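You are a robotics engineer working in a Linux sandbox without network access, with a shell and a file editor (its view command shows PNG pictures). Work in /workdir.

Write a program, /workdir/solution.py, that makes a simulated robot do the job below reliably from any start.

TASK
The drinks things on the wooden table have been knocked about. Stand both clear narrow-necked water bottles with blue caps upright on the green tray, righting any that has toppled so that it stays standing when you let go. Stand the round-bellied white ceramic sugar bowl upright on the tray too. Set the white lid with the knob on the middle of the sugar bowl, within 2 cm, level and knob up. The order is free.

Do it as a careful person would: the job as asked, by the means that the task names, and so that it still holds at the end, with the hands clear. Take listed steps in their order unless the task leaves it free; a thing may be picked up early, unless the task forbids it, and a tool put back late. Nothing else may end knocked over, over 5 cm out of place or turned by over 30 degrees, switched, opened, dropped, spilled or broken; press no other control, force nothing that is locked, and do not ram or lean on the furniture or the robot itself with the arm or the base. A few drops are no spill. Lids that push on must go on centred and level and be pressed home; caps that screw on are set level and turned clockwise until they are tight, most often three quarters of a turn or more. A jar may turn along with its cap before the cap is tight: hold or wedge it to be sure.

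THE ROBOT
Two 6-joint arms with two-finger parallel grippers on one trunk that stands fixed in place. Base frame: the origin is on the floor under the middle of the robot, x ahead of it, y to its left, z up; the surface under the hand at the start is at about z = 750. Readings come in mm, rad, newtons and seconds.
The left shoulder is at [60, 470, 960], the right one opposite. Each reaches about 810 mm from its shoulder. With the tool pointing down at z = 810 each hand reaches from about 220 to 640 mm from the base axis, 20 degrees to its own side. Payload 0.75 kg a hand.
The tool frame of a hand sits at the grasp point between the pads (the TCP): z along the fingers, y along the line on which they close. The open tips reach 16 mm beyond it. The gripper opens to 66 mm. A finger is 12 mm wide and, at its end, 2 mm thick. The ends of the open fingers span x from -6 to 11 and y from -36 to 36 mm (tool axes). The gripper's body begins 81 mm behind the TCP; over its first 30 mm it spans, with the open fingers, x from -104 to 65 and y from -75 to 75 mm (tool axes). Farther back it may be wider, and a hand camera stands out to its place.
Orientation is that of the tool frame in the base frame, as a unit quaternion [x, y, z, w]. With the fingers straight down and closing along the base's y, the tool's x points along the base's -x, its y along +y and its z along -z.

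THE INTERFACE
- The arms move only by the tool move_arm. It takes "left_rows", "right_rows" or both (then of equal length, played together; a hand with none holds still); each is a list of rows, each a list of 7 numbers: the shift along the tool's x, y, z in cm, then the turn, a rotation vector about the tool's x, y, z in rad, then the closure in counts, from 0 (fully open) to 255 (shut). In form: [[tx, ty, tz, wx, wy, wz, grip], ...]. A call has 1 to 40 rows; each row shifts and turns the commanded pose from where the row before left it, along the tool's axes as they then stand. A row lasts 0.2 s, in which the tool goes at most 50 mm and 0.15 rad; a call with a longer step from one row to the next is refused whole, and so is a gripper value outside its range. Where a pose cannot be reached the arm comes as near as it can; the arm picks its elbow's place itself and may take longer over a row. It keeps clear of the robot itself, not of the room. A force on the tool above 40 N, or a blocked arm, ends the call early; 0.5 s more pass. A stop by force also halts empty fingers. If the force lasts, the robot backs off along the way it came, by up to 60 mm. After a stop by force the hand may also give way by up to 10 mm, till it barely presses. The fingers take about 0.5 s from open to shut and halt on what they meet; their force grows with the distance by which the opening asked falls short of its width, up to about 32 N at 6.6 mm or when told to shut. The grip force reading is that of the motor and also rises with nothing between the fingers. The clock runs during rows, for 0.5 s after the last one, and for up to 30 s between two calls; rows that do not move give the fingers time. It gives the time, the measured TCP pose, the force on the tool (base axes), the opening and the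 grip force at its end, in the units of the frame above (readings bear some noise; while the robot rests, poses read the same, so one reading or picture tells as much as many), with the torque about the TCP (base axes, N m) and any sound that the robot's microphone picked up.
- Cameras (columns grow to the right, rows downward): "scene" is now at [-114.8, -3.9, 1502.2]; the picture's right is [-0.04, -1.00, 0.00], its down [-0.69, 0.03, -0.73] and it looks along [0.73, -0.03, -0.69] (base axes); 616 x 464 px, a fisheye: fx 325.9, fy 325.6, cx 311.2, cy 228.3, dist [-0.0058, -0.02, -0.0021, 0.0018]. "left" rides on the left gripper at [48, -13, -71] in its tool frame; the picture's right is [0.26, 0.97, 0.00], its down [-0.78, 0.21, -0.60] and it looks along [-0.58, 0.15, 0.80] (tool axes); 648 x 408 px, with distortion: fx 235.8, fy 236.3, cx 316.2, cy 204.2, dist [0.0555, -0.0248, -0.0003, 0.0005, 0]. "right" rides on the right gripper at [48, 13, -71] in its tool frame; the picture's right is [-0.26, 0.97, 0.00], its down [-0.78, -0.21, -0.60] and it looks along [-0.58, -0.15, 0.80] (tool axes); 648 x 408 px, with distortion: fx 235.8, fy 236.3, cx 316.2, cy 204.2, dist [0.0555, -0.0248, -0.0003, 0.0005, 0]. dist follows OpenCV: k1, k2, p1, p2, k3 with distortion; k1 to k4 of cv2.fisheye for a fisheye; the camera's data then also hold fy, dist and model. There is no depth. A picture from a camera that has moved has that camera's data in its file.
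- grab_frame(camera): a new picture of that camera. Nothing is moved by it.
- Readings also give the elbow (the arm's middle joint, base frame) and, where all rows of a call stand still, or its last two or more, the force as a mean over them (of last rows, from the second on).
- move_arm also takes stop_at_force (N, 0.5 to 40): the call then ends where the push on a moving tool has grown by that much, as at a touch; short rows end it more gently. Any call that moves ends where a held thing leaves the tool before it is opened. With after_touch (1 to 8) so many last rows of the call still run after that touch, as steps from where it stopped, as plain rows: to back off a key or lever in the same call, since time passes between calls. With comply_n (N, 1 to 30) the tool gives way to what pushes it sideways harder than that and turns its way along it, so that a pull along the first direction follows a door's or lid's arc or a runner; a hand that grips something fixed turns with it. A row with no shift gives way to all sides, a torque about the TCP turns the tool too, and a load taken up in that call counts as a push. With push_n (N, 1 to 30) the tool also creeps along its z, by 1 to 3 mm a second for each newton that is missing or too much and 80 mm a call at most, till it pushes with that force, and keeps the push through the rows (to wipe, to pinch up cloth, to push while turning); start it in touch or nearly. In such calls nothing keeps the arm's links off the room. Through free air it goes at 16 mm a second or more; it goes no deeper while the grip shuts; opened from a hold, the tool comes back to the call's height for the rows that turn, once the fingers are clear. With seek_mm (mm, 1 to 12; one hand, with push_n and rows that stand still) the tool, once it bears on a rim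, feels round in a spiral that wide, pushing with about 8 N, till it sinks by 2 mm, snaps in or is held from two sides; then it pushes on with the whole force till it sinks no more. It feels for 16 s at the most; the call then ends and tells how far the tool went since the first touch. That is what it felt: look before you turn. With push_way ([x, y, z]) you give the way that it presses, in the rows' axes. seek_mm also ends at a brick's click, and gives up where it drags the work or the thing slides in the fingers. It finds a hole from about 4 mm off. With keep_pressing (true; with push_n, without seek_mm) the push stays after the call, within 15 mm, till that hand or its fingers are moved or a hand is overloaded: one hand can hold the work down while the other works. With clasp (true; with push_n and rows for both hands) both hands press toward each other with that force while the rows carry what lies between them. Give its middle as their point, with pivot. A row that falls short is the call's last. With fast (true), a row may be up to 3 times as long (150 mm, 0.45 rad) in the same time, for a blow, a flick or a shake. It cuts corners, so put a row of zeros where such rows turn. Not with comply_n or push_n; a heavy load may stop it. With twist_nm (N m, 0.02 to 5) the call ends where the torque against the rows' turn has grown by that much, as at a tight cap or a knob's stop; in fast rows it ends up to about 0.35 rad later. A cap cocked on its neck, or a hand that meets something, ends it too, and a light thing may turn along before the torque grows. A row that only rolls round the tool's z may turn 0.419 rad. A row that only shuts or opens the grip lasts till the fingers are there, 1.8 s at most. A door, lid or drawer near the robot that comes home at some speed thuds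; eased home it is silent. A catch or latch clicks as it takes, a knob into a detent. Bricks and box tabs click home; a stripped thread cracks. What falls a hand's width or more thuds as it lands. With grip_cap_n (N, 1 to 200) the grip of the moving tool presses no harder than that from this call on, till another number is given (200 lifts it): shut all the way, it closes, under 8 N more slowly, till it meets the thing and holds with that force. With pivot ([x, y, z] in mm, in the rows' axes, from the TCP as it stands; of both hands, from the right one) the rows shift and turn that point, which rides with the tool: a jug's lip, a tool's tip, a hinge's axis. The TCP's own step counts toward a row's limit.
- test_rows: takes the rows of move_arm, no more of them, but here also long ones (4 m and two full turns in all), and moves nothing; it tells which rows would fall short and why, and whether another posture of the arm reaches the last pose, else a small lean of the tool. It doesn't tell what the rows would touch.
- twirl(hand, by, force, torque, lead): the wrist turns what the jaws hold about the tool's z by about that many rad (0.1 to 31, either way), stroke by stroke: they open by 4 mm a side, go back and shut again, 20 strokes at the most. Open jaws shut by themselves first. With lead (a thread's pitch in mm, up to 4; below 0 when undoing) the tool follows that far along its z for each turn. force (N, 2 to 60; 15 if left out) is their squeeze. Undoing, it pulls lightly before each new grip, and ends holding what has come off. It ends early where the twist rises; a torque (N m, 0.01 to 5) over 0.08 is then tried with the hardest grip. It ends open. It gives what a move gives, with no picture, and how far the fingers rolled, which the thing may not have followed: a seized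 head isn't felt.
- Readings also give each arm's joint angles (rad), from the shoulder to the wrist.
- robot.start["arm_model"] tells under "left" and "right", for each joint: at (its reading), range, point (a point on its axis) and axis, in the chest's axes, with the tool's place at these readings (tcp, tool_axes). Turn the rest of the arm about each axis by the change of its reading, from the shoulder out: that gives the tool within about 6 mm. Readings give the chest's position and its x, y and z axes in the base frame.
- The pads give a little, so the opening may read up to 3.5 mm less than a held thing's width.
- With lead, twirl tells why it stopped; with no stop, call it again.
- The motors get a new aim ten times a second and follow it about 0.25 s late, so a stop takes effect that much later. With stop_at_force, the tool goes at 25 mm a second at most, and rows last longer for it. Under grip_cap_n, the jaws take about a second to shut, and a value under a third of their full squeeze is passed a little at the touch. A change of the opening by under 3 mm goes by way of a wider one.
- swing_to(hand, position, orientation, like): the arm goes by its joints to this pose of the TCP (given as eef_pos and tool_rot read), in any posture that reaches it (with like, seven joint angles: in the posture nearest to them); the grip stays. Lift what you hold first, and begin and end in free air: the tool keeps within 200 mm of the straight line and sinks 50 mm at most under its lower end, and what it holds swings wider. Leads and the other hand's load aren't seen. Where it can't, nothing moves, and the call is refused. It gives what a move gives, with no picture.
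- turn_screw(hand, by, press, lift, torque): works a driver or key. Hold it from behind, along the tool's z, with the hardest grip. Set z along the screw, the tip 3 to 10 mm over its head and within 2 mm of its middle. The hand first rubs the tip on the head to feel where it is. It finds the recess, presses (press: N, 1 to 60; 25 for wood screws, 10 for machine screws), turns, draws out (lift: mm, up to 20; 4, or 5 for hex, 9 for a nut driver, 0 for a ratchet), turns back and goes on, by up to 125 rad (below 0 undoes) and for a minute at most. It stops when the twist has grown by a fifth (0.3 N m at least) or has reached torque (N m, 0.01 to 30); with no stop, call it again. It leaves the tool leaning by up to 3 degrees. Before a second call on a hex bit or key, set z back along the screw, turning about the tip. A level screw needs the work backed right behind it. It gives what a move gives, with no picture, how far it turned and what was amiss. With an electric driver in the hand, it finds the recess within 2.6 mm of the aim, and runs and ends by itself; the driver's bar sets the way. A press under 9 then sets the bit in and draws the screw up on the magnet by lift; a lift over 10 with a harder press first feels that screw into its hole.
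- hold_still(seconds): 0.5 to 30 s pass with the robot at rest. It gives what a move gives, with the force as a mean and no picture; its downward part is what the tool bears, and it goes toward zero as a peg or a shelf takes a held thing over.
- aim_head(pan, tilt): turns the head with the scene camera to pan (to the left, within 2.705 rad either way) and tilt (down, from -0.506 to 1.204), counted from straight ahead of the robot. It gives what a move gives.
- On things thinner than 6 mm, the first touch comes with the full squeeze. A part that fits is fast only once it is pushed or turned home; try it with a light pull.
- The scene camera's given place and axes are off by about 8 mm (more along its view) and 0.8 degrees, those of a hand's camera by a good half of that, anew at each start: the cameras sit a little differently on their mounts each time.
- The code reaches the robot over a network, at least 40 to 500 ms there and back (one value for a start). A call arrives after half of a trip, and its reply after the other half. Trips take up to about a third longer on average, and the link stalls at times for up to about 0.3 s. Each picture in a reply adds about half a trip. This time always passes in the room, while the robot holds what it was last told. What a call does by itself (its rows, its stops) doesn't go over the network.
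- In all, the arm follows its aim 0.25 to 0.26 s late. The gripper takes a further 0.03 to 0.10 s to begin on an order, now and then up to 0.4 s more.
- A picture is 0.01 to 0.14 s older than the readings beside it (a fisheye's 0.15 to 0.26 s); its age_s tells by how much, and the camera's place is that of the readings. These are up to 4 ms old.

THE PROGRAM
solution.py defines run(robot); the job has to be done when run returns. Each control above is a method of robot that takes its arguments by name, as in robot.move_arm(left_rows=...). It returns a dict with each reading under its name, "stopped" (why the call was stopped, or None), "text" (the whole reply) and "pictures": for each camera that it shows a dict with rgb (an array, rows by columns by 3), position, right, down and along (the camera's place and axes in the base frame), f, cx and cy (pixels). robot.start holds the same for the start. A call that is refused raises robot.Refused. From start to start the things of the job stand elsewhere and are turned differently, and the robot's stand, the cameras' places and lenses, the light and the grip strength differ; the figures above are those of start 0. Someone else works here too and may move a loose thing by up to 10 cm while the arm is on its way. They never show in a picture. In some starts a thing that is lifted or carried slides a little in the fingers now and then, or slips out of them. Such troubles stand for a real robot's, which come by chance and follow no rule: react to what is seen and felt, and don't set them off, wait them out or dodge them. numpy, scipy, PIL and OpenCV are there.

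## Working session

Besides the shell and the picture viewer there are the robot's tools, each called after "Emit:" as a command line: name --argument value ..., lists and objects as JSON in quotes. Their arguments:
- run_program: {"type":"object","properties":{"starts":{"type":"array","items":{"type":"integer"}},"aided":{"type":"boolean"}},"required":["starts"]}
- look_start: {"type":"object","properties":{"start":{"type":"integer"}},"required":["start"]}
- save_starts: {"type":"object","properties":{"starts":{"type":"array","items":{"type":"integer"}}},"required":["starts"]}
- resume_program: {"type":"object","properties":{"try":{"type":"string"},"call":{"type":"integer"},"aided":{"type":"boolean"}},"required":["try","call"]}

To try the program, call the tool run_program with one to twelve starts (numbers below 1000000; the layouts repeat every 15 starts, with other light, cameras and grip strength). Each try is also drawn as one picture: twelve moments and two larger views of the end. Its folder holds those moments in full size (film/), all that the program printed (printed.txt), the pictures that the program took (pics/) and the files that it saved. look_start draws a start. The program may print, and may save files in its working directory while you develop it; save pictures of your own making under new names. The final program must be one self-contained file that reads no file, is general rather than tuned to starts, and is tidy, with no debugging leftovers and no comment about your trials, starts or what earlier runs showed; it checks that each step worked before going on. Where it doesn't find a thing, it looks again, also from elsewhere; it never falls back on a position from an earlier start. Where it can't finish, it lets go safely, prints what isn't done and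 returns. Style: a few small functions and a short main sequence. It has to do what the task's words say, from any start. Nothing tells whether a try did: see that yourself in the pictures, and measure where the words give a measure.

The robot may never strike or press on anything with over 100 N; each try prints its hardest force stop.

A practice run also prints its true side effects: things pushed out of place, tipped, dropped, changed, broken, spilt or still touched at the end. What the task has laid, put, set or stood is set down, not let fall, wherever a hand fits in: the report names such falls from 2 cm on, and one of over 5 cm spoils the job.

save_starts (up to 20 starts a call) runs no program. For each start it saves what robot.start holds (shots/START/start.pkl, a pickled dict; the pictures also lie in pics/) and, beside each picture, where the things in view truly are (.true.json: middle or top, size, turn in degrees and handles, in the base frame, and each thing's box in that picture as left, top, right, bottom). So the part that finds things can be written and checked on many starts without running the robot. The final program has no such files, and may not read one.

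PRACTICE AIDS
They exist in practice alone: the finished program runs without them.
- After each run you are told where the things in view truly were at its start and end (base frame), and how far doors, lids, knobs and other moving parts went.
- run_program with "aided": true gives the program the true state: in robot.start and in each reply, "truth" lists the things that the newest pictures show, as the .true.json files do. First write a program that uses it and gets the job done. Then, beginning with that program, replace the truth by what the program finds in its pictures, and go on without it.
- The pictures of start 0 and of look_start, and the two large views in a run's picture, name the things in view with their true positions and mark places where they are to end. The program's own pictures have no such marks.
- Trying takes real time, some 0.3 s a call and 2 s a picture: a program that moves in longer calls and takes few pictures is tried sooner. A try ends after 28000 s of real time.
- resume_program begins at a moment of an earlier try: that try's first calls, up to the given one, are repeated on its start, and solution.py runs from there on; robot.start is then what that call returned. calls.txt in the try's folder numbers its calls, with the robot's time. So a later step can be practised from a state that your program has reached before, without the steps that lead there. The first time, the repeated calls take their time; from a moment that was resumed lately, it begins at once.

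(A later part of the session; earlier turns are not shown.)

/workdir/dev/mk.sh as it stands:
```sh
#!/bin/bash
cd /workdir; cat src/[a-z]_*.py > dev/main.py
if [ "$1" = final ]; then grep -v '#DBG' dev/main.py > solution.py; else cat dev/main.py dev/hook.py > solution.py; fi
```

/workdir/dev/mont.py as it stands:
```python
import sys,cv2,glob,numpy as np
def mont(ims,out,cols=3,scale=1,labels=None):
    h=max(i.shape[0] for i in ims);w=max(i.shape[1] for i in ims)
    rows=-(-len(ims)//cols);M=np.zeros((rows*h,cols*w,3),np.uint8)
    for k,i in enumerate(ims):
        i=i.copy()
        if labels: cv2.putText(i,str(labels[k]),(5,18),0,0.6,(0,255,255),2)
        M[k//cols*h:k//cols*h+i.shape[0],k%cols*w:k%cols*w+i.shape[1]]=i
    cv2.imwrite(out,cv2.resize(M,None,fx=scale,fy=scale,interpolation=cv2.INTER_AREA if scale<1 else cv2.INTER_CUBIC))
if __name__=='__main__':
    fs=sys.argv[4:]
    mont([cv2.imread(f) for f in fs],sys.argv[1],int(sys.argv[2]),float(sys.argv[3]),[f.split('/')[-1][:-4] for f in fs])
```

View /workdir/runs/020_start206/film.png

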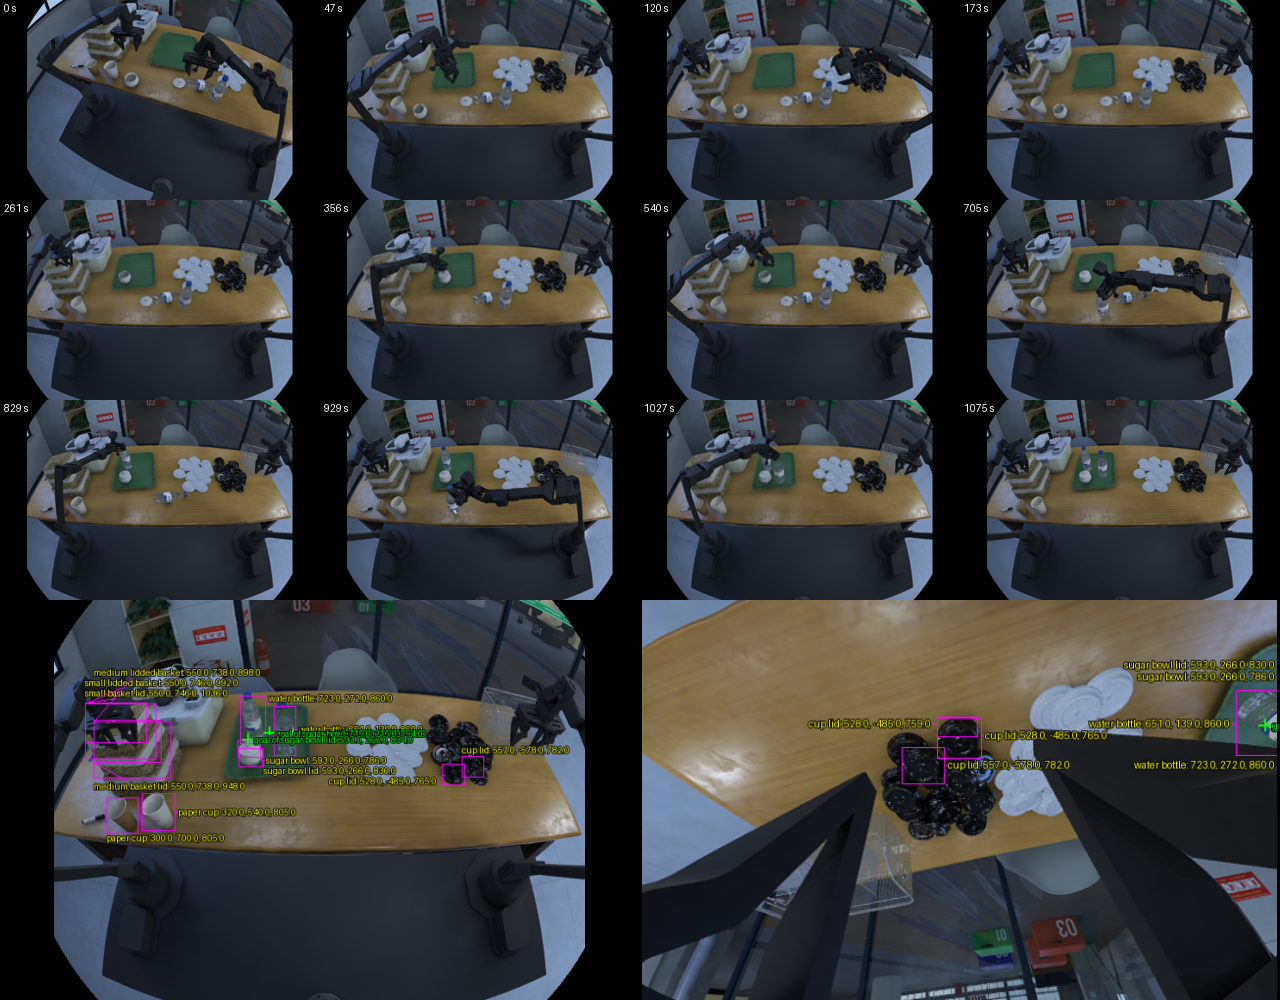

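```bash
cd /workdir; ls runs/020_start206/pics/*.png | sed 's#.*/##; s/.png//' | tr '\n' ' '; sed -n '150,156p' runs/020_start206/calls.txt
```

```text
000_left 000_right 000_scene 010_scene 014_left 019_left 028_left 037_right 042_right 050_right 057_scene 061_right 070_left 073_left 078_left 085_left 088_left 090_left 092_left 094_left 096_left 099_left 101_left 103_left 105_left 107_left 110_scene 130_scene 133_right 144_left 148_left 150_left 165_left 288_scene 291_right 308_left 311_left 315_left 332_left 355_left 361_scene 364_right 374_right 376_right 379_right 395_scene 423_scene 432_left 435_left 437_left 462_scene 480_scene 487_right 491_right 493_right 512_scene 515_scene 517_scene 535_scene 541_left 544_left 549_left 570_scene 592_scene 150 351.5 s move_arm
151 352.7 s move_arm
152 353.9 s move_arm
153 355.1 s move_arm
154 356.4 s move_arm
155 357.6 s move_arm
156 358.8 s move_arm
```

```bash
cd /workdir && python dev/mont.py v/a.png 2 1 runs/020_start206/pics/{150,165,315,332}_left.png; dev/mk.sh
```

```text
(no output)
```

View /workdir/v/a.png

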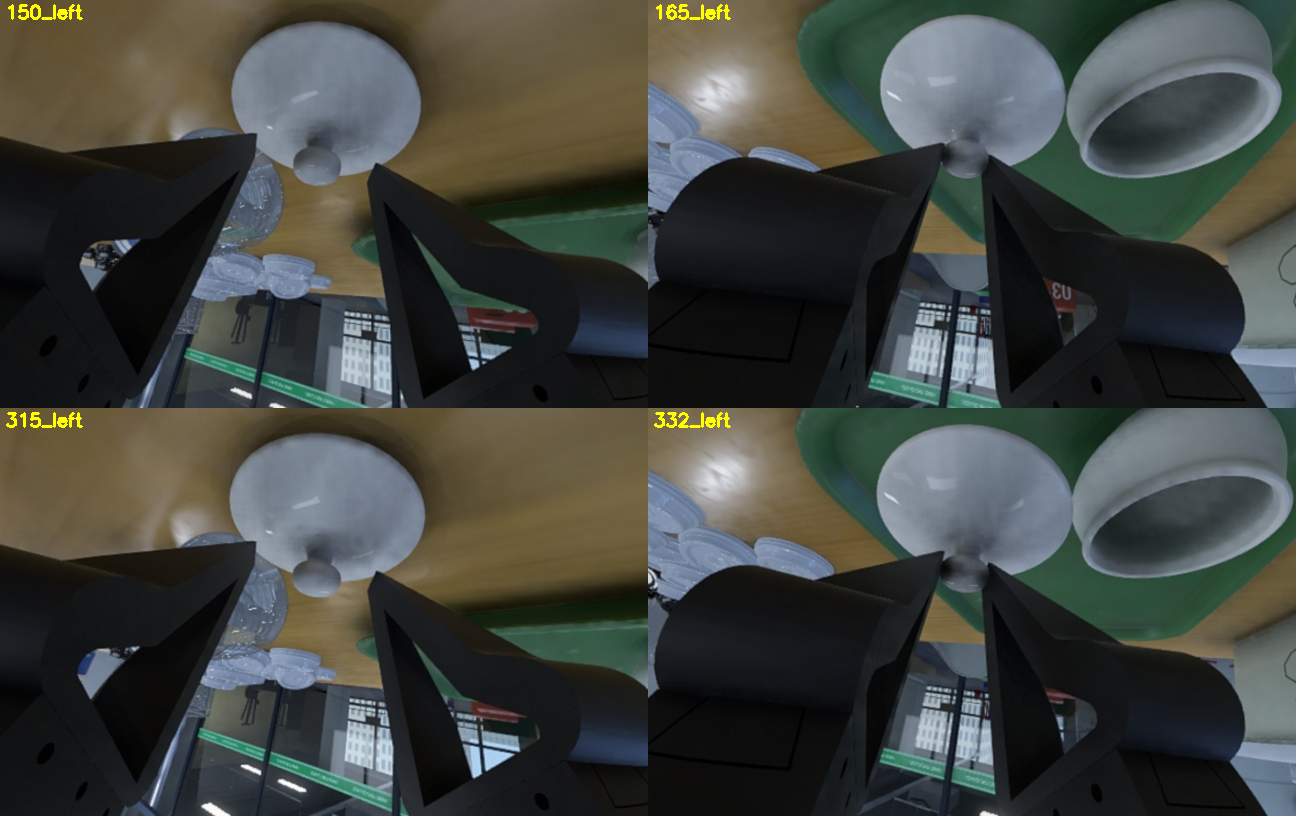

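Emit:
run_program --starts '[206]' --aided true

```text
start 206: the program ran to its end; ended at 844 s after 415 calls; force stops 0; side effects: none; picture: runs/021_start206/film.png
truly, at the start (base frame, mm): water bottle middle [416.0, -50.0, 782.0], turned -170.0 degrees; canteen tray top [714.0, 215.0, 754.0], turned -176.0 degrees; water bottle middle [366.0, -139.0, 856.0], turned 165.0 degrees; sugar bowl middle [300.0, 385.0, 782.0], turned -44.0 degrees; sugar bowl lid middle [401.0, 100.0, 768.0], turned -91.0 degrees; lid middle [366.0, -139.0, 960.0], turned 165.0 degrees; lid middle [435.0, -152.0, 782.0], turned -170.0 degrees; paper cup middle [320.0, 540.0, 805.0], turned -110.0 degrees; cup lid middle [528.0, -190.0, 765.0], turned -68.0 degrees; cup lid middle [528.0, -190.0, 759.0], turned 75.0 degrees; cup lid middle [531.0, -252.0, 782.0], turned -161.0 degrees; cup lid middle [528.0, -285.0, 759.0], turned 123.0 degrees
truly, at the end (base frame, mm): water bottle middle [602.0, 139.0, 860.0], turned 71.0 degrees; canteen tray top [714.0, 215.0, 754.0], turned -176.0 degrees; water bottle middle [756.0, 281.0, 860.0], turned -140.0 degrees; sugar bowl middle [595.0, 273.0, 786.0], turned -44.0 degrees; sugar bowl lid middle [596.0, 273.0, 830.0], turned -65.0 degrees; paper cup middle [320.0, 540.0, 805.0], turned -110.0 degrees; small basket lid middle [550.0, 746.0, 1036.0], turned -88.0 degrees; small lidded basket middle [550.0, 746.0, 992.0], turned -88.0 degrees; paper cup middle [300.0, 700.0, 805.0], turned -90.0 degrees; medium basket lid middle [550.0, 738.0, 948.0], turned -94.0 degrees; cup lid middle [528.0, -485.0, 765.0], turned -110.0 degrees; cup lid middle [528.0, -485.0, 759.0], turned -83.0 degrees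; medium lidded basket middle [550.0, 738.0, 898.0], turned -94.0 degrees; cup lid middle [557.0, -578.0, 782.0], turned -75.0 degrees
truly, parts that move: near box clip turns from 0 (shut) to 100 (open) degrees: -0 at the start, -0 to -0 on the way, -0 at the end
moves|['bowll', 'lidl', 'bottr', 'bottl', 'bottr', 'bottl']
```

```bash
cd /workdir && cp dev/final_v1.py solution.py; d=$(ls -d runs/*start206 | tail -1); sed -n '/^move lid/,/^move bottle/p' $d/out.txt | grep -v carry | cut -c1-150 | head -50
```

```text
move lid left pitch 0.49 side 0 to [593. 273. 808.]
  see lid [-2.8  2.2  1.3] 0.99 [-0.2  1.  57. ] err [-0.1  0.9  0.5]
  see lid [-0.2 -0.  -0.1] 0.98 [-0.   0.7 57. ] err [ 0.4 -0.4 -1.3]
  see lid [0.2 0.3 0.2] 0.88 [ 0.1  0.4 57. ] err [ 0.6 -1.2 -0.5]
  gripped 18.6 err [-0.9  1.9  0.8]
  path: lift 22.0 unreachable 0 n 18
  lid in hand [-0.4  0.5 -6.2] [-0.7  0.2 57. ] 0.86 bowl [586.7 272.  754.9] 0.84
    down [-0.4 -0.1  1.2  5.   8.7 12.4] [ 0.4  3.9 12.4]
    over seat 0.9
    released [-2.6 -1.5 -2.1]
  see lid [-3.1 -3.1  4.2] 0.87 [ 0.5  0.3 57. ] err [ 1.  -0.7 -0.5]
  missing ['a bottle']
survey tray[709, 213, 750]0.76 bowl[597, 273, 750]1.00 lid[597, 273, 808]inf bottle[362, -139, 959]0.87 bottle[431, -153, 782]0.60
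move bottle right pitch 0.8 side 0 to [300. 110. 750.]
```

```bash
cd /workdir && md5sum solution.py dev/final_v1.py
```

```text
6c8117cd60e8e937994f0e282346bfcd  solution.py
6c8117cd60e8e937994f0e282346bfcd  dev/final_v1.py
```

Emit:
run_program --starts '[300,301,302,303,304,305,307,326]'

```text
start 300: the program ran to its end; ended at 732 s after 389 calls; force stops 0; side effects: none; picture: runs/022_start300/film.png
truly, at the start (base frame, mm): water bottle middle [340.0, -50.0, 782.0], turned 1.0 degrees; canteen tray top [702.0, 209.0, 754.0], turned 96.0 degrees; water bottle middle [314.0, -265.0, 856.0], turned 145.0 degrees; sugar bowl middle [409.0, 275.0, 782.0], turned -71.0 degrees; sugar bowl lid middle [351.0, 98.0, 768.0], turned -90.0 degrees; lid middle [314.0, -265.0, 960.0], turned 145.0 degrees; lid middle [343.0, -153.0, 782.0], turned 1.0 degrees; cup lid middle [478.0, -190.0, 765.0], turned -68.0 degrees; cup lid middle [478.0, -190.0, 759.0], turned 75.0 degrees; cup lid middle [481.0, -252.0, 782.0], turned -161.0 degrees; paper cup middle [270.0, 540.0, 805.0], turned -110.0 degrees; cup lid middle [478.0, -285.0, 759.0], turned 123.0 degrees; cup lid middle [567.0, -216.0, 771.0], turned -166.0 degrees; cup lid middle [609.0, -133.0, 765.0], turned -143.0 degrees; cup lid middle [609.0, -133.0, 759.0], turned 141.0 degrees
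truly, at the end (base frame, mm): water bottle middle [754.0, 353.0, 860.0], turned 128.0 degrees; canteen tray top [702.0, 209.0, 754.0], turned 96.0 degrees; water bottle middle [651.0, 186.0, 860.0], turned -159.0 degrees; sugar bowl middle [621.0, 320.0, 786.0], turned -58.0 degrees; sugar bowl lid middle [622.0, 319.0, 830.0], turned -58.0 degrees; paper cup middle [270.0, 540.0, 805.0], turned -110.0 degrees; small basket lid middle [500.0, 746.0, 1036.0], turned -88.0 degrees; small lidded basket middle [500.0, 746.0, 992.0], turned -88.0 degrees; medium basket lid middle [500.0, 738.0, 948.0], turned -94.0 degrees; paper cup middle [250.0, 700.0, 805.0], turned -90.0 degrees; cup lid middle [478.0, -485.0, 765.0], turned -110.0 degrees; cup lid middle [478.0, -485.0, 759.0], turned -83.0 degrees; medium lidded basket middle [500.0, 738.0, 898.0], turned -94.0 degrees; cup lid middle [507.0, -578.0, 782.0], turned -75.0 degrees; near box clip middle [624.0, 602.0, 911.0], turned to -0.0 degrees (shut 0.0, open 100.0); cup lid middle [560.0, -510.0, 801.0], turned -154.0 degrees
truly, parts that move: near box clip turns from 0 (shut) to 100 (open) degrees: -0 at the start, -0 to -0 on the way, -0 at the end

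start 301: the program ran to its end; ended at 672 s after 364 calls; force stops 0; side effects: none; picture: runs/022_start301/film.png
truly, at the start (base frame, mm): water bottle middle [340.0, -50.0, 782.0], turned 1.0 degrees; canteen tray top [582.0, 230.0, 754.0], turned 90.0 degrees; water bottle middle [281.0, -176.0, 856.0], turned 42.0 degrees; sugar bowl middle [308.0, 323.0, 782.0], turned 153.0 degrees; sugar bowl lid middle [351.0, 98.0, 768.0], turned -90.0 degrees; lid middle [281.0, -176.0, 960.0], turned 42.0 degrees; lid middle [343.0, -153.0, 782.0], turned 1.0 degrees; paper cup middle [270.0, 540.0, 805.0], turned -110.0 degrees; cup lid middle [478.0, -190.0, 765.0], turned -68.0 degrees; cup lid middle [478.0, -190.0, 759.0], turned 75.0 degrees; cup lid middle [481.0, -252.0, 782.0], turned -161.0 degrees; canteen tray middle [582.0, 230.0, 761.0], turned 90.0 degrees; cup lid middle [478.0, -285.0, 759.0], turned 123.0 degrees; cup lid middle [567.0, -216.0, 771.0], turned -166.0 degrees; near box clip middle [624.0, 602.0, 911.0], turned to -0.0 degrees (shut 0.0, open 100.0); cup lid middle [609.0, -133.0, 765.0], turned -143.0 degrees
truly, at the end (base frame, mm): water bottle middle [512.0, 201.0, 860.0], turned 104.0 degrees; canteen tray top [582.0, 230.0, 754.0], turned 90.0 degrees; water bottle middle [659.0, 352.0, 860.0], turned 96.0 degrees; sugar bowl middle [519.0, 352.0, 786.0], turned 164.0 degrees; sugar bowl lid middle [519.0, 352.0, 830.0], turned -56.0 degrees; paper cup middle [270.0, 540.0, 805.0], turned -110.0 degrees; small basket lid middle [500.0, 746.0, 1036.0], turned -88.0 degrees; small lidded basket middle [500.0, 746.0, 992.0], turned -88.0 degrees; medium basket lid middle [500.0, 738.0, 948.0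], turned -94.0 degrees; lid middle [512.0, 201.0, 964.0], turned 104.0 degrees; paper cup middle [250.0, 700.0, 805.0], turned -90.0 degrees; cup lid middle [478.0, -485.0, 765.0], turned -110.0 degrees; cup lid middle [478.0, -485.0, 759.0], turned -83.0 degrees; medium lidded basket middle [500.0, 738.0, 898.0], turned -94.0 degrees; lid middle [659.0, 352.0, 964.0], turned 96.0 degrees; near box clip middle [624.0, 602.0, 911.0], turned to -0.0 degrees (shut 0.0, open 100.0)
truly, parts that move: near box clip turns from 0 (shut) to 100 (open) degrees: -0 at the start, -0 to -0 on the way, -0 at the end

start 302: the program ran to its end; ended at 739 s after 378 calls; force stops 0; side effects: none; picture: runs/022_start302/film.png
truly, at the start (base frame, mm): water bottle middle [340.0, -100.0, 782.0], turned 1.0 degrees; canteen tray top [656.0, 150.0, 754.0], turned 97.0 degrees; water bottle middle [284.0, -326.0, 856.0], turned 180.0 degrees; sugar bowl middle [353.0, 312.0, 782.0], turned 93.0 degrees; sugar bowl lid middle [351.0, 48.0, 768.0], turned -90.0 degrees; lid middle [284.0, -326.0, 960.0], turned 179.0 degrees; lid middle [343.0, -203.0, 782.0], turned 1.0 degrees; paper cup middle [270.0, 490.0, 805.0], turned -110.0 degrees; cup lid middle [478.0, -240.0, 765.0], turned -68.0 degrees; cup lid middle [478.0, -240.0, 759.0], turned 75.0 degrees; cup lid middle [481.0, -302.0, 782.0], turned -161.0 degrees
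truly, at the end (base frame, mm): water bottle middle [596.0, 121.0, 860.0], turned 100.0 degrees; canteen tray top [656.0, 150.0, 754.0], turned 97.0 degrees; water bottle middle [714.0, 279.0, 860.0], turned -105.0 degrees; sugar bowl middle [580.0, 261.0, 786.0], turned 100.0 degrees; sugar bowl lid middle [580.0, 260.0, 830.0], turned -59.0 degrees; small basket lid middle [500.0, 696.0, 1036.0], turned -88.0 degrees; paper cup middle [270.0, 490.0, 805.0], turned -110.0 degrees; small lidded basket middle [500.0, 696.0, 992.0], turned -88.0 degrees; medium basket lid middle [500.0, 688.0, 948.0], turned -94.0 degrees; paper cup middle [250.0, 650.0, 805.0], turned -90.0 degrees; medium lidded basket middle [500.0, 688.0, 898.0], turned -94.0 degrees; near box clip middle [624.0, 552.0, 911.0], turned to -0.0 degrees (shut 0.0, open 100.0); large basket lid middle [500.0, 680.0, 849.0], turned -87.0 degrees; cup lid middle [478.0, -535.0, 765.0], turned -110.0 degrees; cup lid middle [478.0, -535.0, 759.0], turned -83.0 degrees; cup lid middle [481.0, -302.0, 782.0], turned -161.0 degrees
truly, parts that move: near box clip turns from 0 (shut) to 100 (open) degrees: -0 at the start, -0 to -0 on the way, -0 at the end

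start 303: the program ran to its end; ended at 746 s after 389 calls; force stops 0; side effects: none; picture: runs/022_start303/film.png
truly, at the start (base frame, mm): water bottle middle [340.0, -100.0, 782.0], turned 1.0 degrees; canteen tray top [679.0, 165.0, 754.0], turned 14.0 degrees; water bottle middle [241.0, -334.0, 856.0], turned -161.0 degrees; sugar bowl middle [280.0, 215.0, 782.0], turned 166.0 degrees; sugar bowl lid middle [351.0, 48.0, 768.0], turned -90.0 degrees; lid middle [241.0, -334.0, 960.0], turned -161.0 degrees; lid middle [343.0, -203.0, 782.0], turned 1.0 degrees; paper cup middle [270.0, 490.0, 805.0], turned -110.0 degrees; cup lid middle [478.0, -240.0, 765.0], turned -68.0 degrees; cup lid middle [478.0, -240.0, 759.0], turned 75.0 degrees; cup lid middle [481.0, -302.0, 782.0], turned -161.0 degrees; near box clip middle [624.0, 552.0, 911.0], turned to -0.0 degrees (shut 0.0, open 100.0); canteen tray middle [679.0, 165.0, 761.0], turned 14.0 degrees
truly, at the end (base frame, mm): water bottle middle [604.0, 77.0, 860.0], turned 95.0 degrees; canteen tray top [679.0, 165.0, 754.0], turned 14.0 degrees; water bottle middle [699.0, 230.0, 860.0], turned -99.0 degrees; sugar bowl middle [555.0, 199.0, 786.0], turned -173.0 degrees; sugar bowl lid middle [556.0, 199.0, 830.0], turned -66.0 degrees; small basket lid middle [500.0, 696.0, 1036.0], turned -88.0 degrees; small lidded basket middle [500.0, 696.0, 992.0], turned -88.0 degrees; paper cup middle [270.0, 490.0, 805.0], turned -110.0 degrees; medium basket lid middle [500.0, 688.0, 948.0], turned -94.0 degrees; paper cup middle [250.0, 650.0, 805.0], turned -90.0 degrees; medium lidded basket middle [500.0, 688.0, 898.0], turned -94.0 degrees; near box clip middle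 [624.0, 552.0, 911.0], turned to -0.0 degrees (shut 0.0, open 100.0); cup lid middle [478.0, -535.0, 765.0], turned -110.0 degrees; large basket lid middle [500.0, 680.0, 849.0], turned -87.0 degrees; cup lid middle [478.0, -535.0, 759.0], turned -83.0 degrees; cup lid middle [560.0, -560.0, 801.0], turned -154.0 degrees
truly, parts that move: near box clip turns from 0 (shut) to 100 (open) degrees: -0 at the start, -0 to -0 on the way, -0 at the end

start 304: the program ran to its end; ended at 797 s after 398 calls; force stops 4, the hardest at 40 N; side effects: none; picture: runs/022_start304/film.png
truly, at the start (base frame, mm): water bottle middle [340.0, 0.0, 782.0], turned 1.0 degrees; canteen tray top [576.0, 266.0, 754.0], turned -88.0 degrees; water bottle middle [235.0, -287.0, 856.0], turned 144.0 degrees; sugar bowl middle [316.0, 372.0, 782.0], turned -84.0 degrees; sugar bowl lid middle [351.0, 148.0, 768.0], turned -90.0 degrees; lid middle [343.0, -103.0, 782.0], turned 1.0 degrees; lid middle [235.0, -287.0, 960.0], turned 144.0 degrees; paper cup middle [270.0, 590.0, 805.0], turned -110.0 degrees; cup lid middle [478.0, -140.0, 765.0], turned -68.0 degrees; cup lid middle [478.0, -140.0, 759.0], turned 75.0 degrees; canteen tray middle [576.0, 266.0, 761.0], turned -88.0 degrees; cup lid middle [481.0, -202.0, 782.0], turned -161.0 degrees; cup lid middle [478.0, -235.0, 759.0], turned 123.0 degrees; cup lid middle [567.0, -166.0, 771.0], turned -166.0 degrees; medium basket lid middle [500.0, 788.0, 948.0], turned -94.0 degrees; small basket lid middle [500.0, 796.0, 1036.0], turned -88.0 degrees
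truly, at the end (base frame, mm): water bottle middle [648.0, 395.0, 860.0], turned 99.0 degrees; canteen tray top [576.0, 266.0, 754.0], turned -88.0 degrees; water bottle middle [509.0, 248.0, 860.0], turned -161.0 degrees; sugar bowl middle [514.0, 388.0, 786.0], turned -75.0 degrees; sugar bowl lid middle [515.0, 388.0, 830.0], turned -53.0 degrees; lid middle [509.0, 248.0, 964.0], turned -161.0 degrees; paper cup middle [270.0, 590.0, 805.0], turned -110.0 degrees; small basket lid middle [500.0, 796.0, 1036.0], turned -88.0 degrees; lid middle [648.0, 395.0, 964.0], turned 99.0 degrees; small lidded basket middle [500.0, 796.0, 992.0], turned -88.0 degrees; cup lid middle [478.0, -435.0, 765.0], turned -110.0 degrees; cup lid middle [507.0, -528.0, 782.0], turned -75.0 degrees; cup lid middle [478.0, -435.0, 759.0], turned -83.0 degrees; medium basket lid middle [500.0, 788.0, 948.0], turned -94.0 degrees; cup lid middle [478.0, -551.0, 759.0], turned -41.0 degrees; cup lid middle [560.0, -460.0, 801.0], turned -154.0 degrees
truly, parts that move: near box clip turns from 0 (shut) to 100 (open) degrees: -0 at the start, -0 to -0 on the way, -0 at the end
Trying again: the right arm stopped short: stopped in row 2 (right hand): the force on the tool passed its limit at 40 N (the readings are from after the stop); the commanded pose is now the measured one

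start 305: the program ran to its end; ended at 2263 s after 1221 calls; force stops 8, the hardest at 40 N; side effects: none; picture: runs/022_start305/film.png
truly, at the start (base frame, mm): water bottle middle [340.0, -100.0, 782.0], turned 1.0 degrees; canteen tray top [608.0, 179.0, 754.0], turned -86.0 degrees; water bottle middle [331.0, -347.0, 856.0], turned -165.0 degrees; sugar bowl middle [276.0, 264.0, 782.0], turned -23.0 degrees; sugar bowl lid middle [351.0, 48.0, 768.0], turned -90.0 degrees; lid middle [331.0, -347.0, 960.0], turned -165.0 degrees; lid middle [343.0, -203.0, 782.0], turned 1.0 degrees; paper cup middle [270.0, 490.0, 805.0], turned -110.0 degrees; cup lid middle [478.0, -240.0, 765.0], turned -68.0 degrees; cup lid middle [478.0, -240.0, 759.0], turned 75.0 degrees; cup lid middle [481.0, -302.0, 782.0], turned -161.0 degrees; cup lid middle [567.0, -266.0, 771.0], turned -166.0 degrees
truly, at the end (base frame, mm): water bottle middle [319.0, 216.0, 856.0], turned 83.0 degrees; canteen tray top [608.0, 179.0, 754.0], turned -86.0 degrees; water bottle middle [677.0, 312.0, 860.0], turned -83.0 degrees; sugar bowl middle [533.0, 296.0, 786.0], turned 29.0 degrees; sugar bowl lid middle [374.0, 114.0, 768.0], turned -105.0 degrees; lid middle [319.0, 216.0, 960.0], turned 83.0 degrees; small basket lid middle [500.0, 696.0, 1036.0], turned -88.0 degrees; paper cup middle [270.0, 490.0, 805.0], turned -110.0 degrees; small lidded basket middle [500.0, 696.0, 992.0], turned -88.0 degrees; medium basket lid middle [500.0, 688.0, 948.0], turned -94.0 degrees; paper cup middle [250.0, 650.0, 805.0], turned -90.0 degrees; medium lidded basket middle [500.0, 688.0, 898.0], turned -94.0 degrees; cup lid middle [478.0, -535.0, 765.0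], turned -110.0 degrees; cup lid middle [478.0, -535.0, 759.0], turned -83.0 degrees; near box clip middle [624.0, 552.0, 911.0], turned to -0.0 degrees (shut 0.0, open 100.0); large basket lid middle [500.0, 680.0, 849.0], turned -87.0 degrees
truly, parts that move: near box clip turns from 0 (shut) to 100 (open) degrees: -0 at the start, -0 to -0 on the way, -0 at the end
Trying again: the bowl is not where it was
Trying again: the lid is not in the left hand
Trying again: the lid is not in the left hand
Trying again: the lid is not in the left hand
Trying again: the lid is not in the left hand
Trying again: the lid is not in the left hand
Trying again: the lid is not in the left hand
Trying again: the right arm stopped short: stopped in row 4 (right hand): the force on the tool passed its limit at 40 N (the readings are from after the stop); the commanded pose is now the measured one
Not done: the lid at [369. 116. 750.] is not in its place
Not done: the bottle at [312. 217. 959.] is not in its place

start 307: the program ran to its end; ended at 806 s after 402 calls; force stops 0; side effects: none; picture: runs/022_start307/film.png
truly, at the start (base frame, mm): water bottle middle [390.0, -50.0, 782.0], turned 1.0 degrees; canteen tray top [674.0, 204.0, 754.0], turned 90.0 degrees; water bottle middle [270.0, -234.0, 856.0], turned 84.0 degrees; sugar bowl middle [320.0, 309.0, 782.0], turned 112.0 degrees; sugar bowl lid middle [401.0, 98.0, 768.0], turned -90.0 degrees; lid middle [270.0, -234.0, 960.0], turned 84.0 degrees; lid middle [393.0, -153.0, 782.0], turned 1.0 degrees; paper cup middle [320.0, 540.0, 805.0], turned -110.0 degrees; cup lid middle [528.0, -190.0, 765.0], turned -68.0 degrees; cup lid middle [528.0, -190.0, 759.0], turned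 75.0 degrees; cup lid middle [531.0, -252.0, 782.0], turned -161.0 degrees; near box clip middle [674.0, 602.0, 911.0], turned to -0.0 degrees (shut 0.0, open 100.0); small basket lid middle [550.0, 746.0, 1036.0], turned -88.0 degrees; cup lid middle [617.0, -216.0, 771.0], turned -166.0 degrees; cup lid middle [528.0, -285.0, 759.0], turned 123.0 degrees; cup lid middle [659.0, -133.0, 765.0], turned -143.0 degrees
truly, at the end (base frame, mm): water bottle middle [722.0, 337.0, 860.0], turned 106.0 degrees; canteen tray top [674.0, 204.0, 754.0], turned 90.0 degrees; water bottle middle [614.0, 201.0, 860.0], turned 129.0 degrees; sugar bowl middle [606.0, 332.0, 786.0], turned 142.0 degrees; sugar bowl lid middle [607.0, 333.0, 830.0], turned -58.0 degrees; paper cup middle [320.0, 540.0, 805.0], turned -110.0 degrees; small basket lid middle [550.0, 746.0, 1036.0], turned -88.0 degrees; small lidded basket middle [550.0, 746.0, 992.0], turned -88.0 degrees; paper cup middle [300.0, 700.0, 805.0], turned -90.0 degrees; medium basket lid middle [550.0, 738.0, 948.0], turned -94.0 degrees; cup lid middle [528.0, -485.0, 765.0], turned -110.0 degrees; cup lid middle [528.0, -485.0, 759.0], turned -83.0 degrees; medium lidded basket middle [550.0, 738.0, 898.0], turned -94.0 degrees; cup lid middle [557.0, -578.0, 782.0], turned -75.0 degrees; lid middle [614.0, 201.0, 964.0], turned 129.0 degrees; cup lid middle [528.0, -601.0, 759.0], turned -41.0 degrees
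truly, parts that move: near box clip turns from 0 (shut) to 100 (open) degrees: -0 at the start, -0 to -0 on the way, -0 at the end
Trying again: the bowl is not where it was

start 326: the program ran to its end; ended at 769 s after 391 calls; force stops 0; side effects: none; picture: runs/022_start326/film.png
truly, at the start (base frame, mm): water bottle middle [416.0, -50.0, 782.0], turned -170.0 degrees; canteen tray top [714.0, 215.0, 754.0], turned -176.0 degrees; water bottle middle [366.0, -139.0, 856.0], turned 165.0 degrees; sugar bowl middle [300.0, 385.0, 782.0], turned -44.0 degrees; sugar bowl lid middle [401.0, 100.0, 768.0], turned -91.0 degrees; lid middle [366.0, -139.0, 960.0], turned 165.0 degrees; paper cup middle [320.0, 540.0, 805.0], turned -110.0 degrees; lid middle [435.0, -152.0, 782.0], turned -170.0 degrees; small basket lid middle [550.0, 746.0, 1036.0], turned -88.0 degrees; near box clip middle [674.0, 602.0, 911.0], turned to -0.0 degrees (shut 0.0, open 100.0); small lidded basket middle [550.0, 746.0, 992.0], turned -88.0 degrees; medium basket lid middle [550.0, 738.0, 948.0], turned -94.0 degrees; medium lidded basket middle [550.0, 738.0, 898.0], turned -94.0 degrees; paper cup middle [300.0, 700.0, 805.0], turned -90.0 degrees; large basket lid middle [550.0, 730.0, 849.0], turned -87.0 degrees; cup lid middle [528.0, -190.0, 765.0], turned -68.0 degrees
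truly, at the end (base frame, mm): water bottle middle [637.0, 147.0, 860.0], turned 64.0 degrees; canteen tray top [714.0, 215.0, 754.0], turned -176.0 degrees; water bottle middle [724.0, 267.0, 860.0], turned -135.0 degrees; sugar bowl middle [590.0, 271.0, 786.0], turned -48.0 degrees; sugar bowl lid middle [589.0, 272.0, 830.0], turned -67.0 degrees; paper cup middle [320.0, 540.0, 805.0], turned -110.0 degrees; small basket lid middle [550.0, 746.0, 1036.0], turned -88.0 degrees; small lidded basket middle [550.0, 746.0, 992.0], turned -88.0 degrees; paper cup middle [300.0, 700.0, 805.0], turned -90.0 degrees; medium basket lid middle [550.0, 738.0, 948.0], turned -94.0 degrees; cup lid middle [528.0, -485.0, 765.0], turned -110.0 degrees; cup lid middle [528.0, -485.0, 759.0], turned -83.0 degrees; medium lidded basket middle [550.0, 738.0, 898.0], turned -94.0 degrees; cup lid middle [557.0, -578.0, 782.0], turned -75.0 degrees
truly, parts that move: near box clip turns from 0 (shut) to 100 (open) degrees: -0 at the start, -0 to -0 on the way, -0 at the end
```

```bash
cd /workdir; ls runs/022_start305/pics/*.png | sed 's#.*/##; s/.png//; s/_left/L/; s/_right/R/; s/_scene/S/' | sort -n | tr '\n' ' '; dev/mk.sh
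```

```text
000L 000R 000S 010S 014L 019L 027L 036R 041R 049R 056S 063L 066L 072S 075R 080R 088R 096L 109L 120L 122L 128L 130L 132L 134L 136L 138L 140L 142L 145L 147L 149L 151S 177S 191L 199L 203L 222S 228L 239L 241L 254S 265L 273L 276L 288S 300L 302L 312L 326S 332L 337L 343L 356S 369L 375L 377L 391S 400R 402R 406R 431S 450S 456L 461L 464L 487S 506S 516R 519R 521R 540S 542S 573S 587R 592R 595R 604S 628S 637R 642R 652R 660S 679S 687R 690R 697R 713S 735S 743R 746R 749R 764S 786S 795R 799R 801R 816S 840S 851R 860R 864R 874S 894S 902R 905R 908R 919S 938S 950R 960R 963R 971S 995S 1006R 1009R 1011R 1023S 1044S 1053R 1063R 1067R 1076S 1100S 1108R 1117R 1120R 1128S 1157S 1171R 1176R 1186R 1195S 1218S 1228R 1234R 1237R 1245S 1265S 
```

Emit:
run_program --starts '[305,304]' --aided true

```text
start 305: the program ran to its end; ended at 1904 s after 1043 calls; force stops 0; side effects: none; picture: runs/023_start305/film.png
truly, at the start (base frame, mm): water bottle middle [340.0, -100.0, 782.0], turned 1.0 degrees; canteen tray top [608.0, 179.0, 754.0], turned -86.0 degrees; water bottle middle [331.0, -347.0, 856.0], turned -165.0 degrees; sugar bowl middle [276.0, 264.0, 782.0], turned -23.0 degrees; sugar bowl lid middle [351.0, 48.0, 768.0], turned -90.0 degrees; lid middle [331.0, -347.0, 960.0], turned -165.0 degrees; lid middle [343.0, -203.0, 782.0], turned 1.0 degrees; paper cup middle [270.0, 490.0, 805.0], turned -110.0 degrees; cup lid middle [478.0, -240.0, 765.0], turned -68.0 degrees; cup lid middle [478.0, -240.0, 759.0], turned 75.0 degrees; cup lid middle [481.0, -302.0, 782.0], turned -161.0 degrees; cup lid middle [567.0, -266.0, 771.0], turned -166.0 degrees
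truly, at the end (base frame, mm): water bottle middle [563.0, 165.0, 860.0], turned 101.0 degrees; canteen tray top [608.0, 179.0, 754.0], turned -86.0 degrees; water bottle middle [689.0, 323.0, 860.0], turned -79.0 degrees; sugar bowl middle [536.0, 303.0, 786.0], turned -17.0 degrees; sugar bowl lid middle [377.0, 124.0, 768.0], turned -44.0 degrees; small basket lid middle [500.0, 696.0, 1036.0], turned -88.0 degrees; paper cup middle [270.0, 490.0, 805.0], turned -110.0 degrees; small lidded basket middle [500.0, 696.0, 992.0], turned -88.0 degrees; medium basket lid middle [500.0, 688.0, 948.0], turned -94.0 degrees; paper cup middle [250.0, 650.0, 805.0], turned -90.0 degrees; medium lidded basket middle [500.0, 688.0, 898.0], turned -94.0 degrees; cup lid middle [478.0, -535.0, 765.0], turned -110.0 degrees; cup lid middle [478.0, -535.0, 759.0], turned -83.0 degrees; near box clip middle [624.0, 552.0, 911.0], turned to -0.0 degrees (shut 0.0, open 100.0); large basket lid middle [500.0, 680.0, 849.0], turned -87.0 degrees; cup lid middle [481.0, -302.0, 782.0], turned -161.0 degrees
truly, parts that move: near box clip turns from 0 (shut) to 100 (open) degrees: -0 at the start, -0 to -0 on the way, -0 at the end
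moves|['bowll', 'lidl', 'lidl', 'lidl', 'lidr', 'lidl', 'lidl', 'lidl', 'lidl', 'bottr', 'bottl', 'bottr', 'bottl', 'lidr', 'lidl', 'lidl', 'lidl', 'lidl', 'lidr', 'lidl', 'lidl', 'lidl', 'lidl', 'lidr']|Trying again: the lid is not in the left hand|Trying again: the lid is not in the left hand|Trying again: the lid is not in the left hand|Trying again: the lid is not in the left hand|Trying again: the lid is not in the left hand|Trying again: the lid is not in the left hand|Trying again: the lid is not in the left hand|Trying again: the lid is not in the left hand|Trying again: the lid is not in the left hand|Trying again: the lid is not in the left hand|Trying again: the lid is not in the left hand|Trying again: the lid is not in the left hand|Trying again: the lid is not in the left hand|Trying again: the lid is not in the left hand|Trying again: the lid is not in the left hand|STOP right [  1.1 664.3 808.2   0.7  -0. ] 538.0 rt: stopped in row 2 (right hand): the he|Trying again: the lid is not in the right hand|Not done: the lid at [372. 126. 750.] is not in its place

start 304: the program ran to its end; ended at 785 s after 382 calls; force stops 0; side effects: none; picture: runs/023_start304/film.png
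truly, at the start (base frame, mm): water bottle middle [340.0, 0.0, 782.0], turned 1.0 degrees; canteen tray top [576.0, 266.0, 754.0], turned -88.0 degrees; water bottle middle [235.0, -287.0, 856.0], turned 144.0 degrees; sugar bowl middle [316.0, 372.0, 782.0], turned -84.0 degrees; sugar bowl lid middle [351.0, 148.0, 768.0], turned -90.0 degrees; lid middle [343.0, -103.0, 782.0], turned 1.0 degrees; lid middle [235.0, -287.0, 960.0], turned 144.0 degrees; paper cup middle [270.0, 590.0, 805.0], turned -110.0 degrees; cup lid middle [478.0, -140.0, 765.0], turned -68.0 degrees; cup lid middle [478.0, -140.0, 759.0], turned 75.0 degrees; canteen tray middle [576.0, 266.0, 761.0], turned -88.0 degrees; cup lid middle [481.0, -202.0, 782.0], turned -161.0 degrees; cup lid middle [478.0, -235.0, 759.0], turned 123.0 degrees; cup lid middle [567.0, -166.0, 771.0], turned -166.0 degrees; medium basket lid middle [500.0, 788.0, 948.0], turned -94.0 degrees; small basket lid middle [500.0, 796.0, 1036.0], turned -88.0 degrees
truly, at the end (base frame, mm): water bottle middle [645.0, 316.0, 860.0], turned 115.0 degrees; canteen tray top [576.0, 266.0, 754.0], turned -88.0 degrees; water bottle middle [510.0, 252.0, 860.0], turned -162.0 degrees; sugar bowl middle [517.0, 389.0, 786.0], turned -78.0 degrees; sugar bowl lid middle [518.0, 389.0, 830.0], turned -53.0 degrees; lid middle [510.0, 252.0, 964.0], turned -162.0 degrees; paper cup middle [270.0, 590.0, 805.0], turned -110.0 degrees; small basket lid middle [500.0, 796.0, 1036.0], turned -88.0 degrees; cup lid middle [478.0, -435.0, 765.0], turned -110.0 degrees; cup lid middle [507.0, -528.0, 782.0], turned -75.0 degrees; small lidded basket middle [500.0, 796.0, 992.0], turned -88.0 degrees; cup lid middle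 [478.0, -435.0, 759.0], turned -83.0 degrees; lid middle [645.0, 316.0, 964.0], turned 115.0 degrees; cup lid middle [478.0, -551.0, 759.0], turned -41.0 degrees; cup lid middle [560.0, -460.0, 801.0], turned -154.0 degrees; medium basket lid middle [500.0, 788.0, 948.0], turned -94.0 degrees
truly, parts that move: near box clip turns from 0 (shut) to 100 (open) degrees: -0 at the start, -0 to -0 on the way, -0 at the end
moves|['bowll', 'lidl', 'bottr', 'bottl', 'bottr', 'bottl']
```

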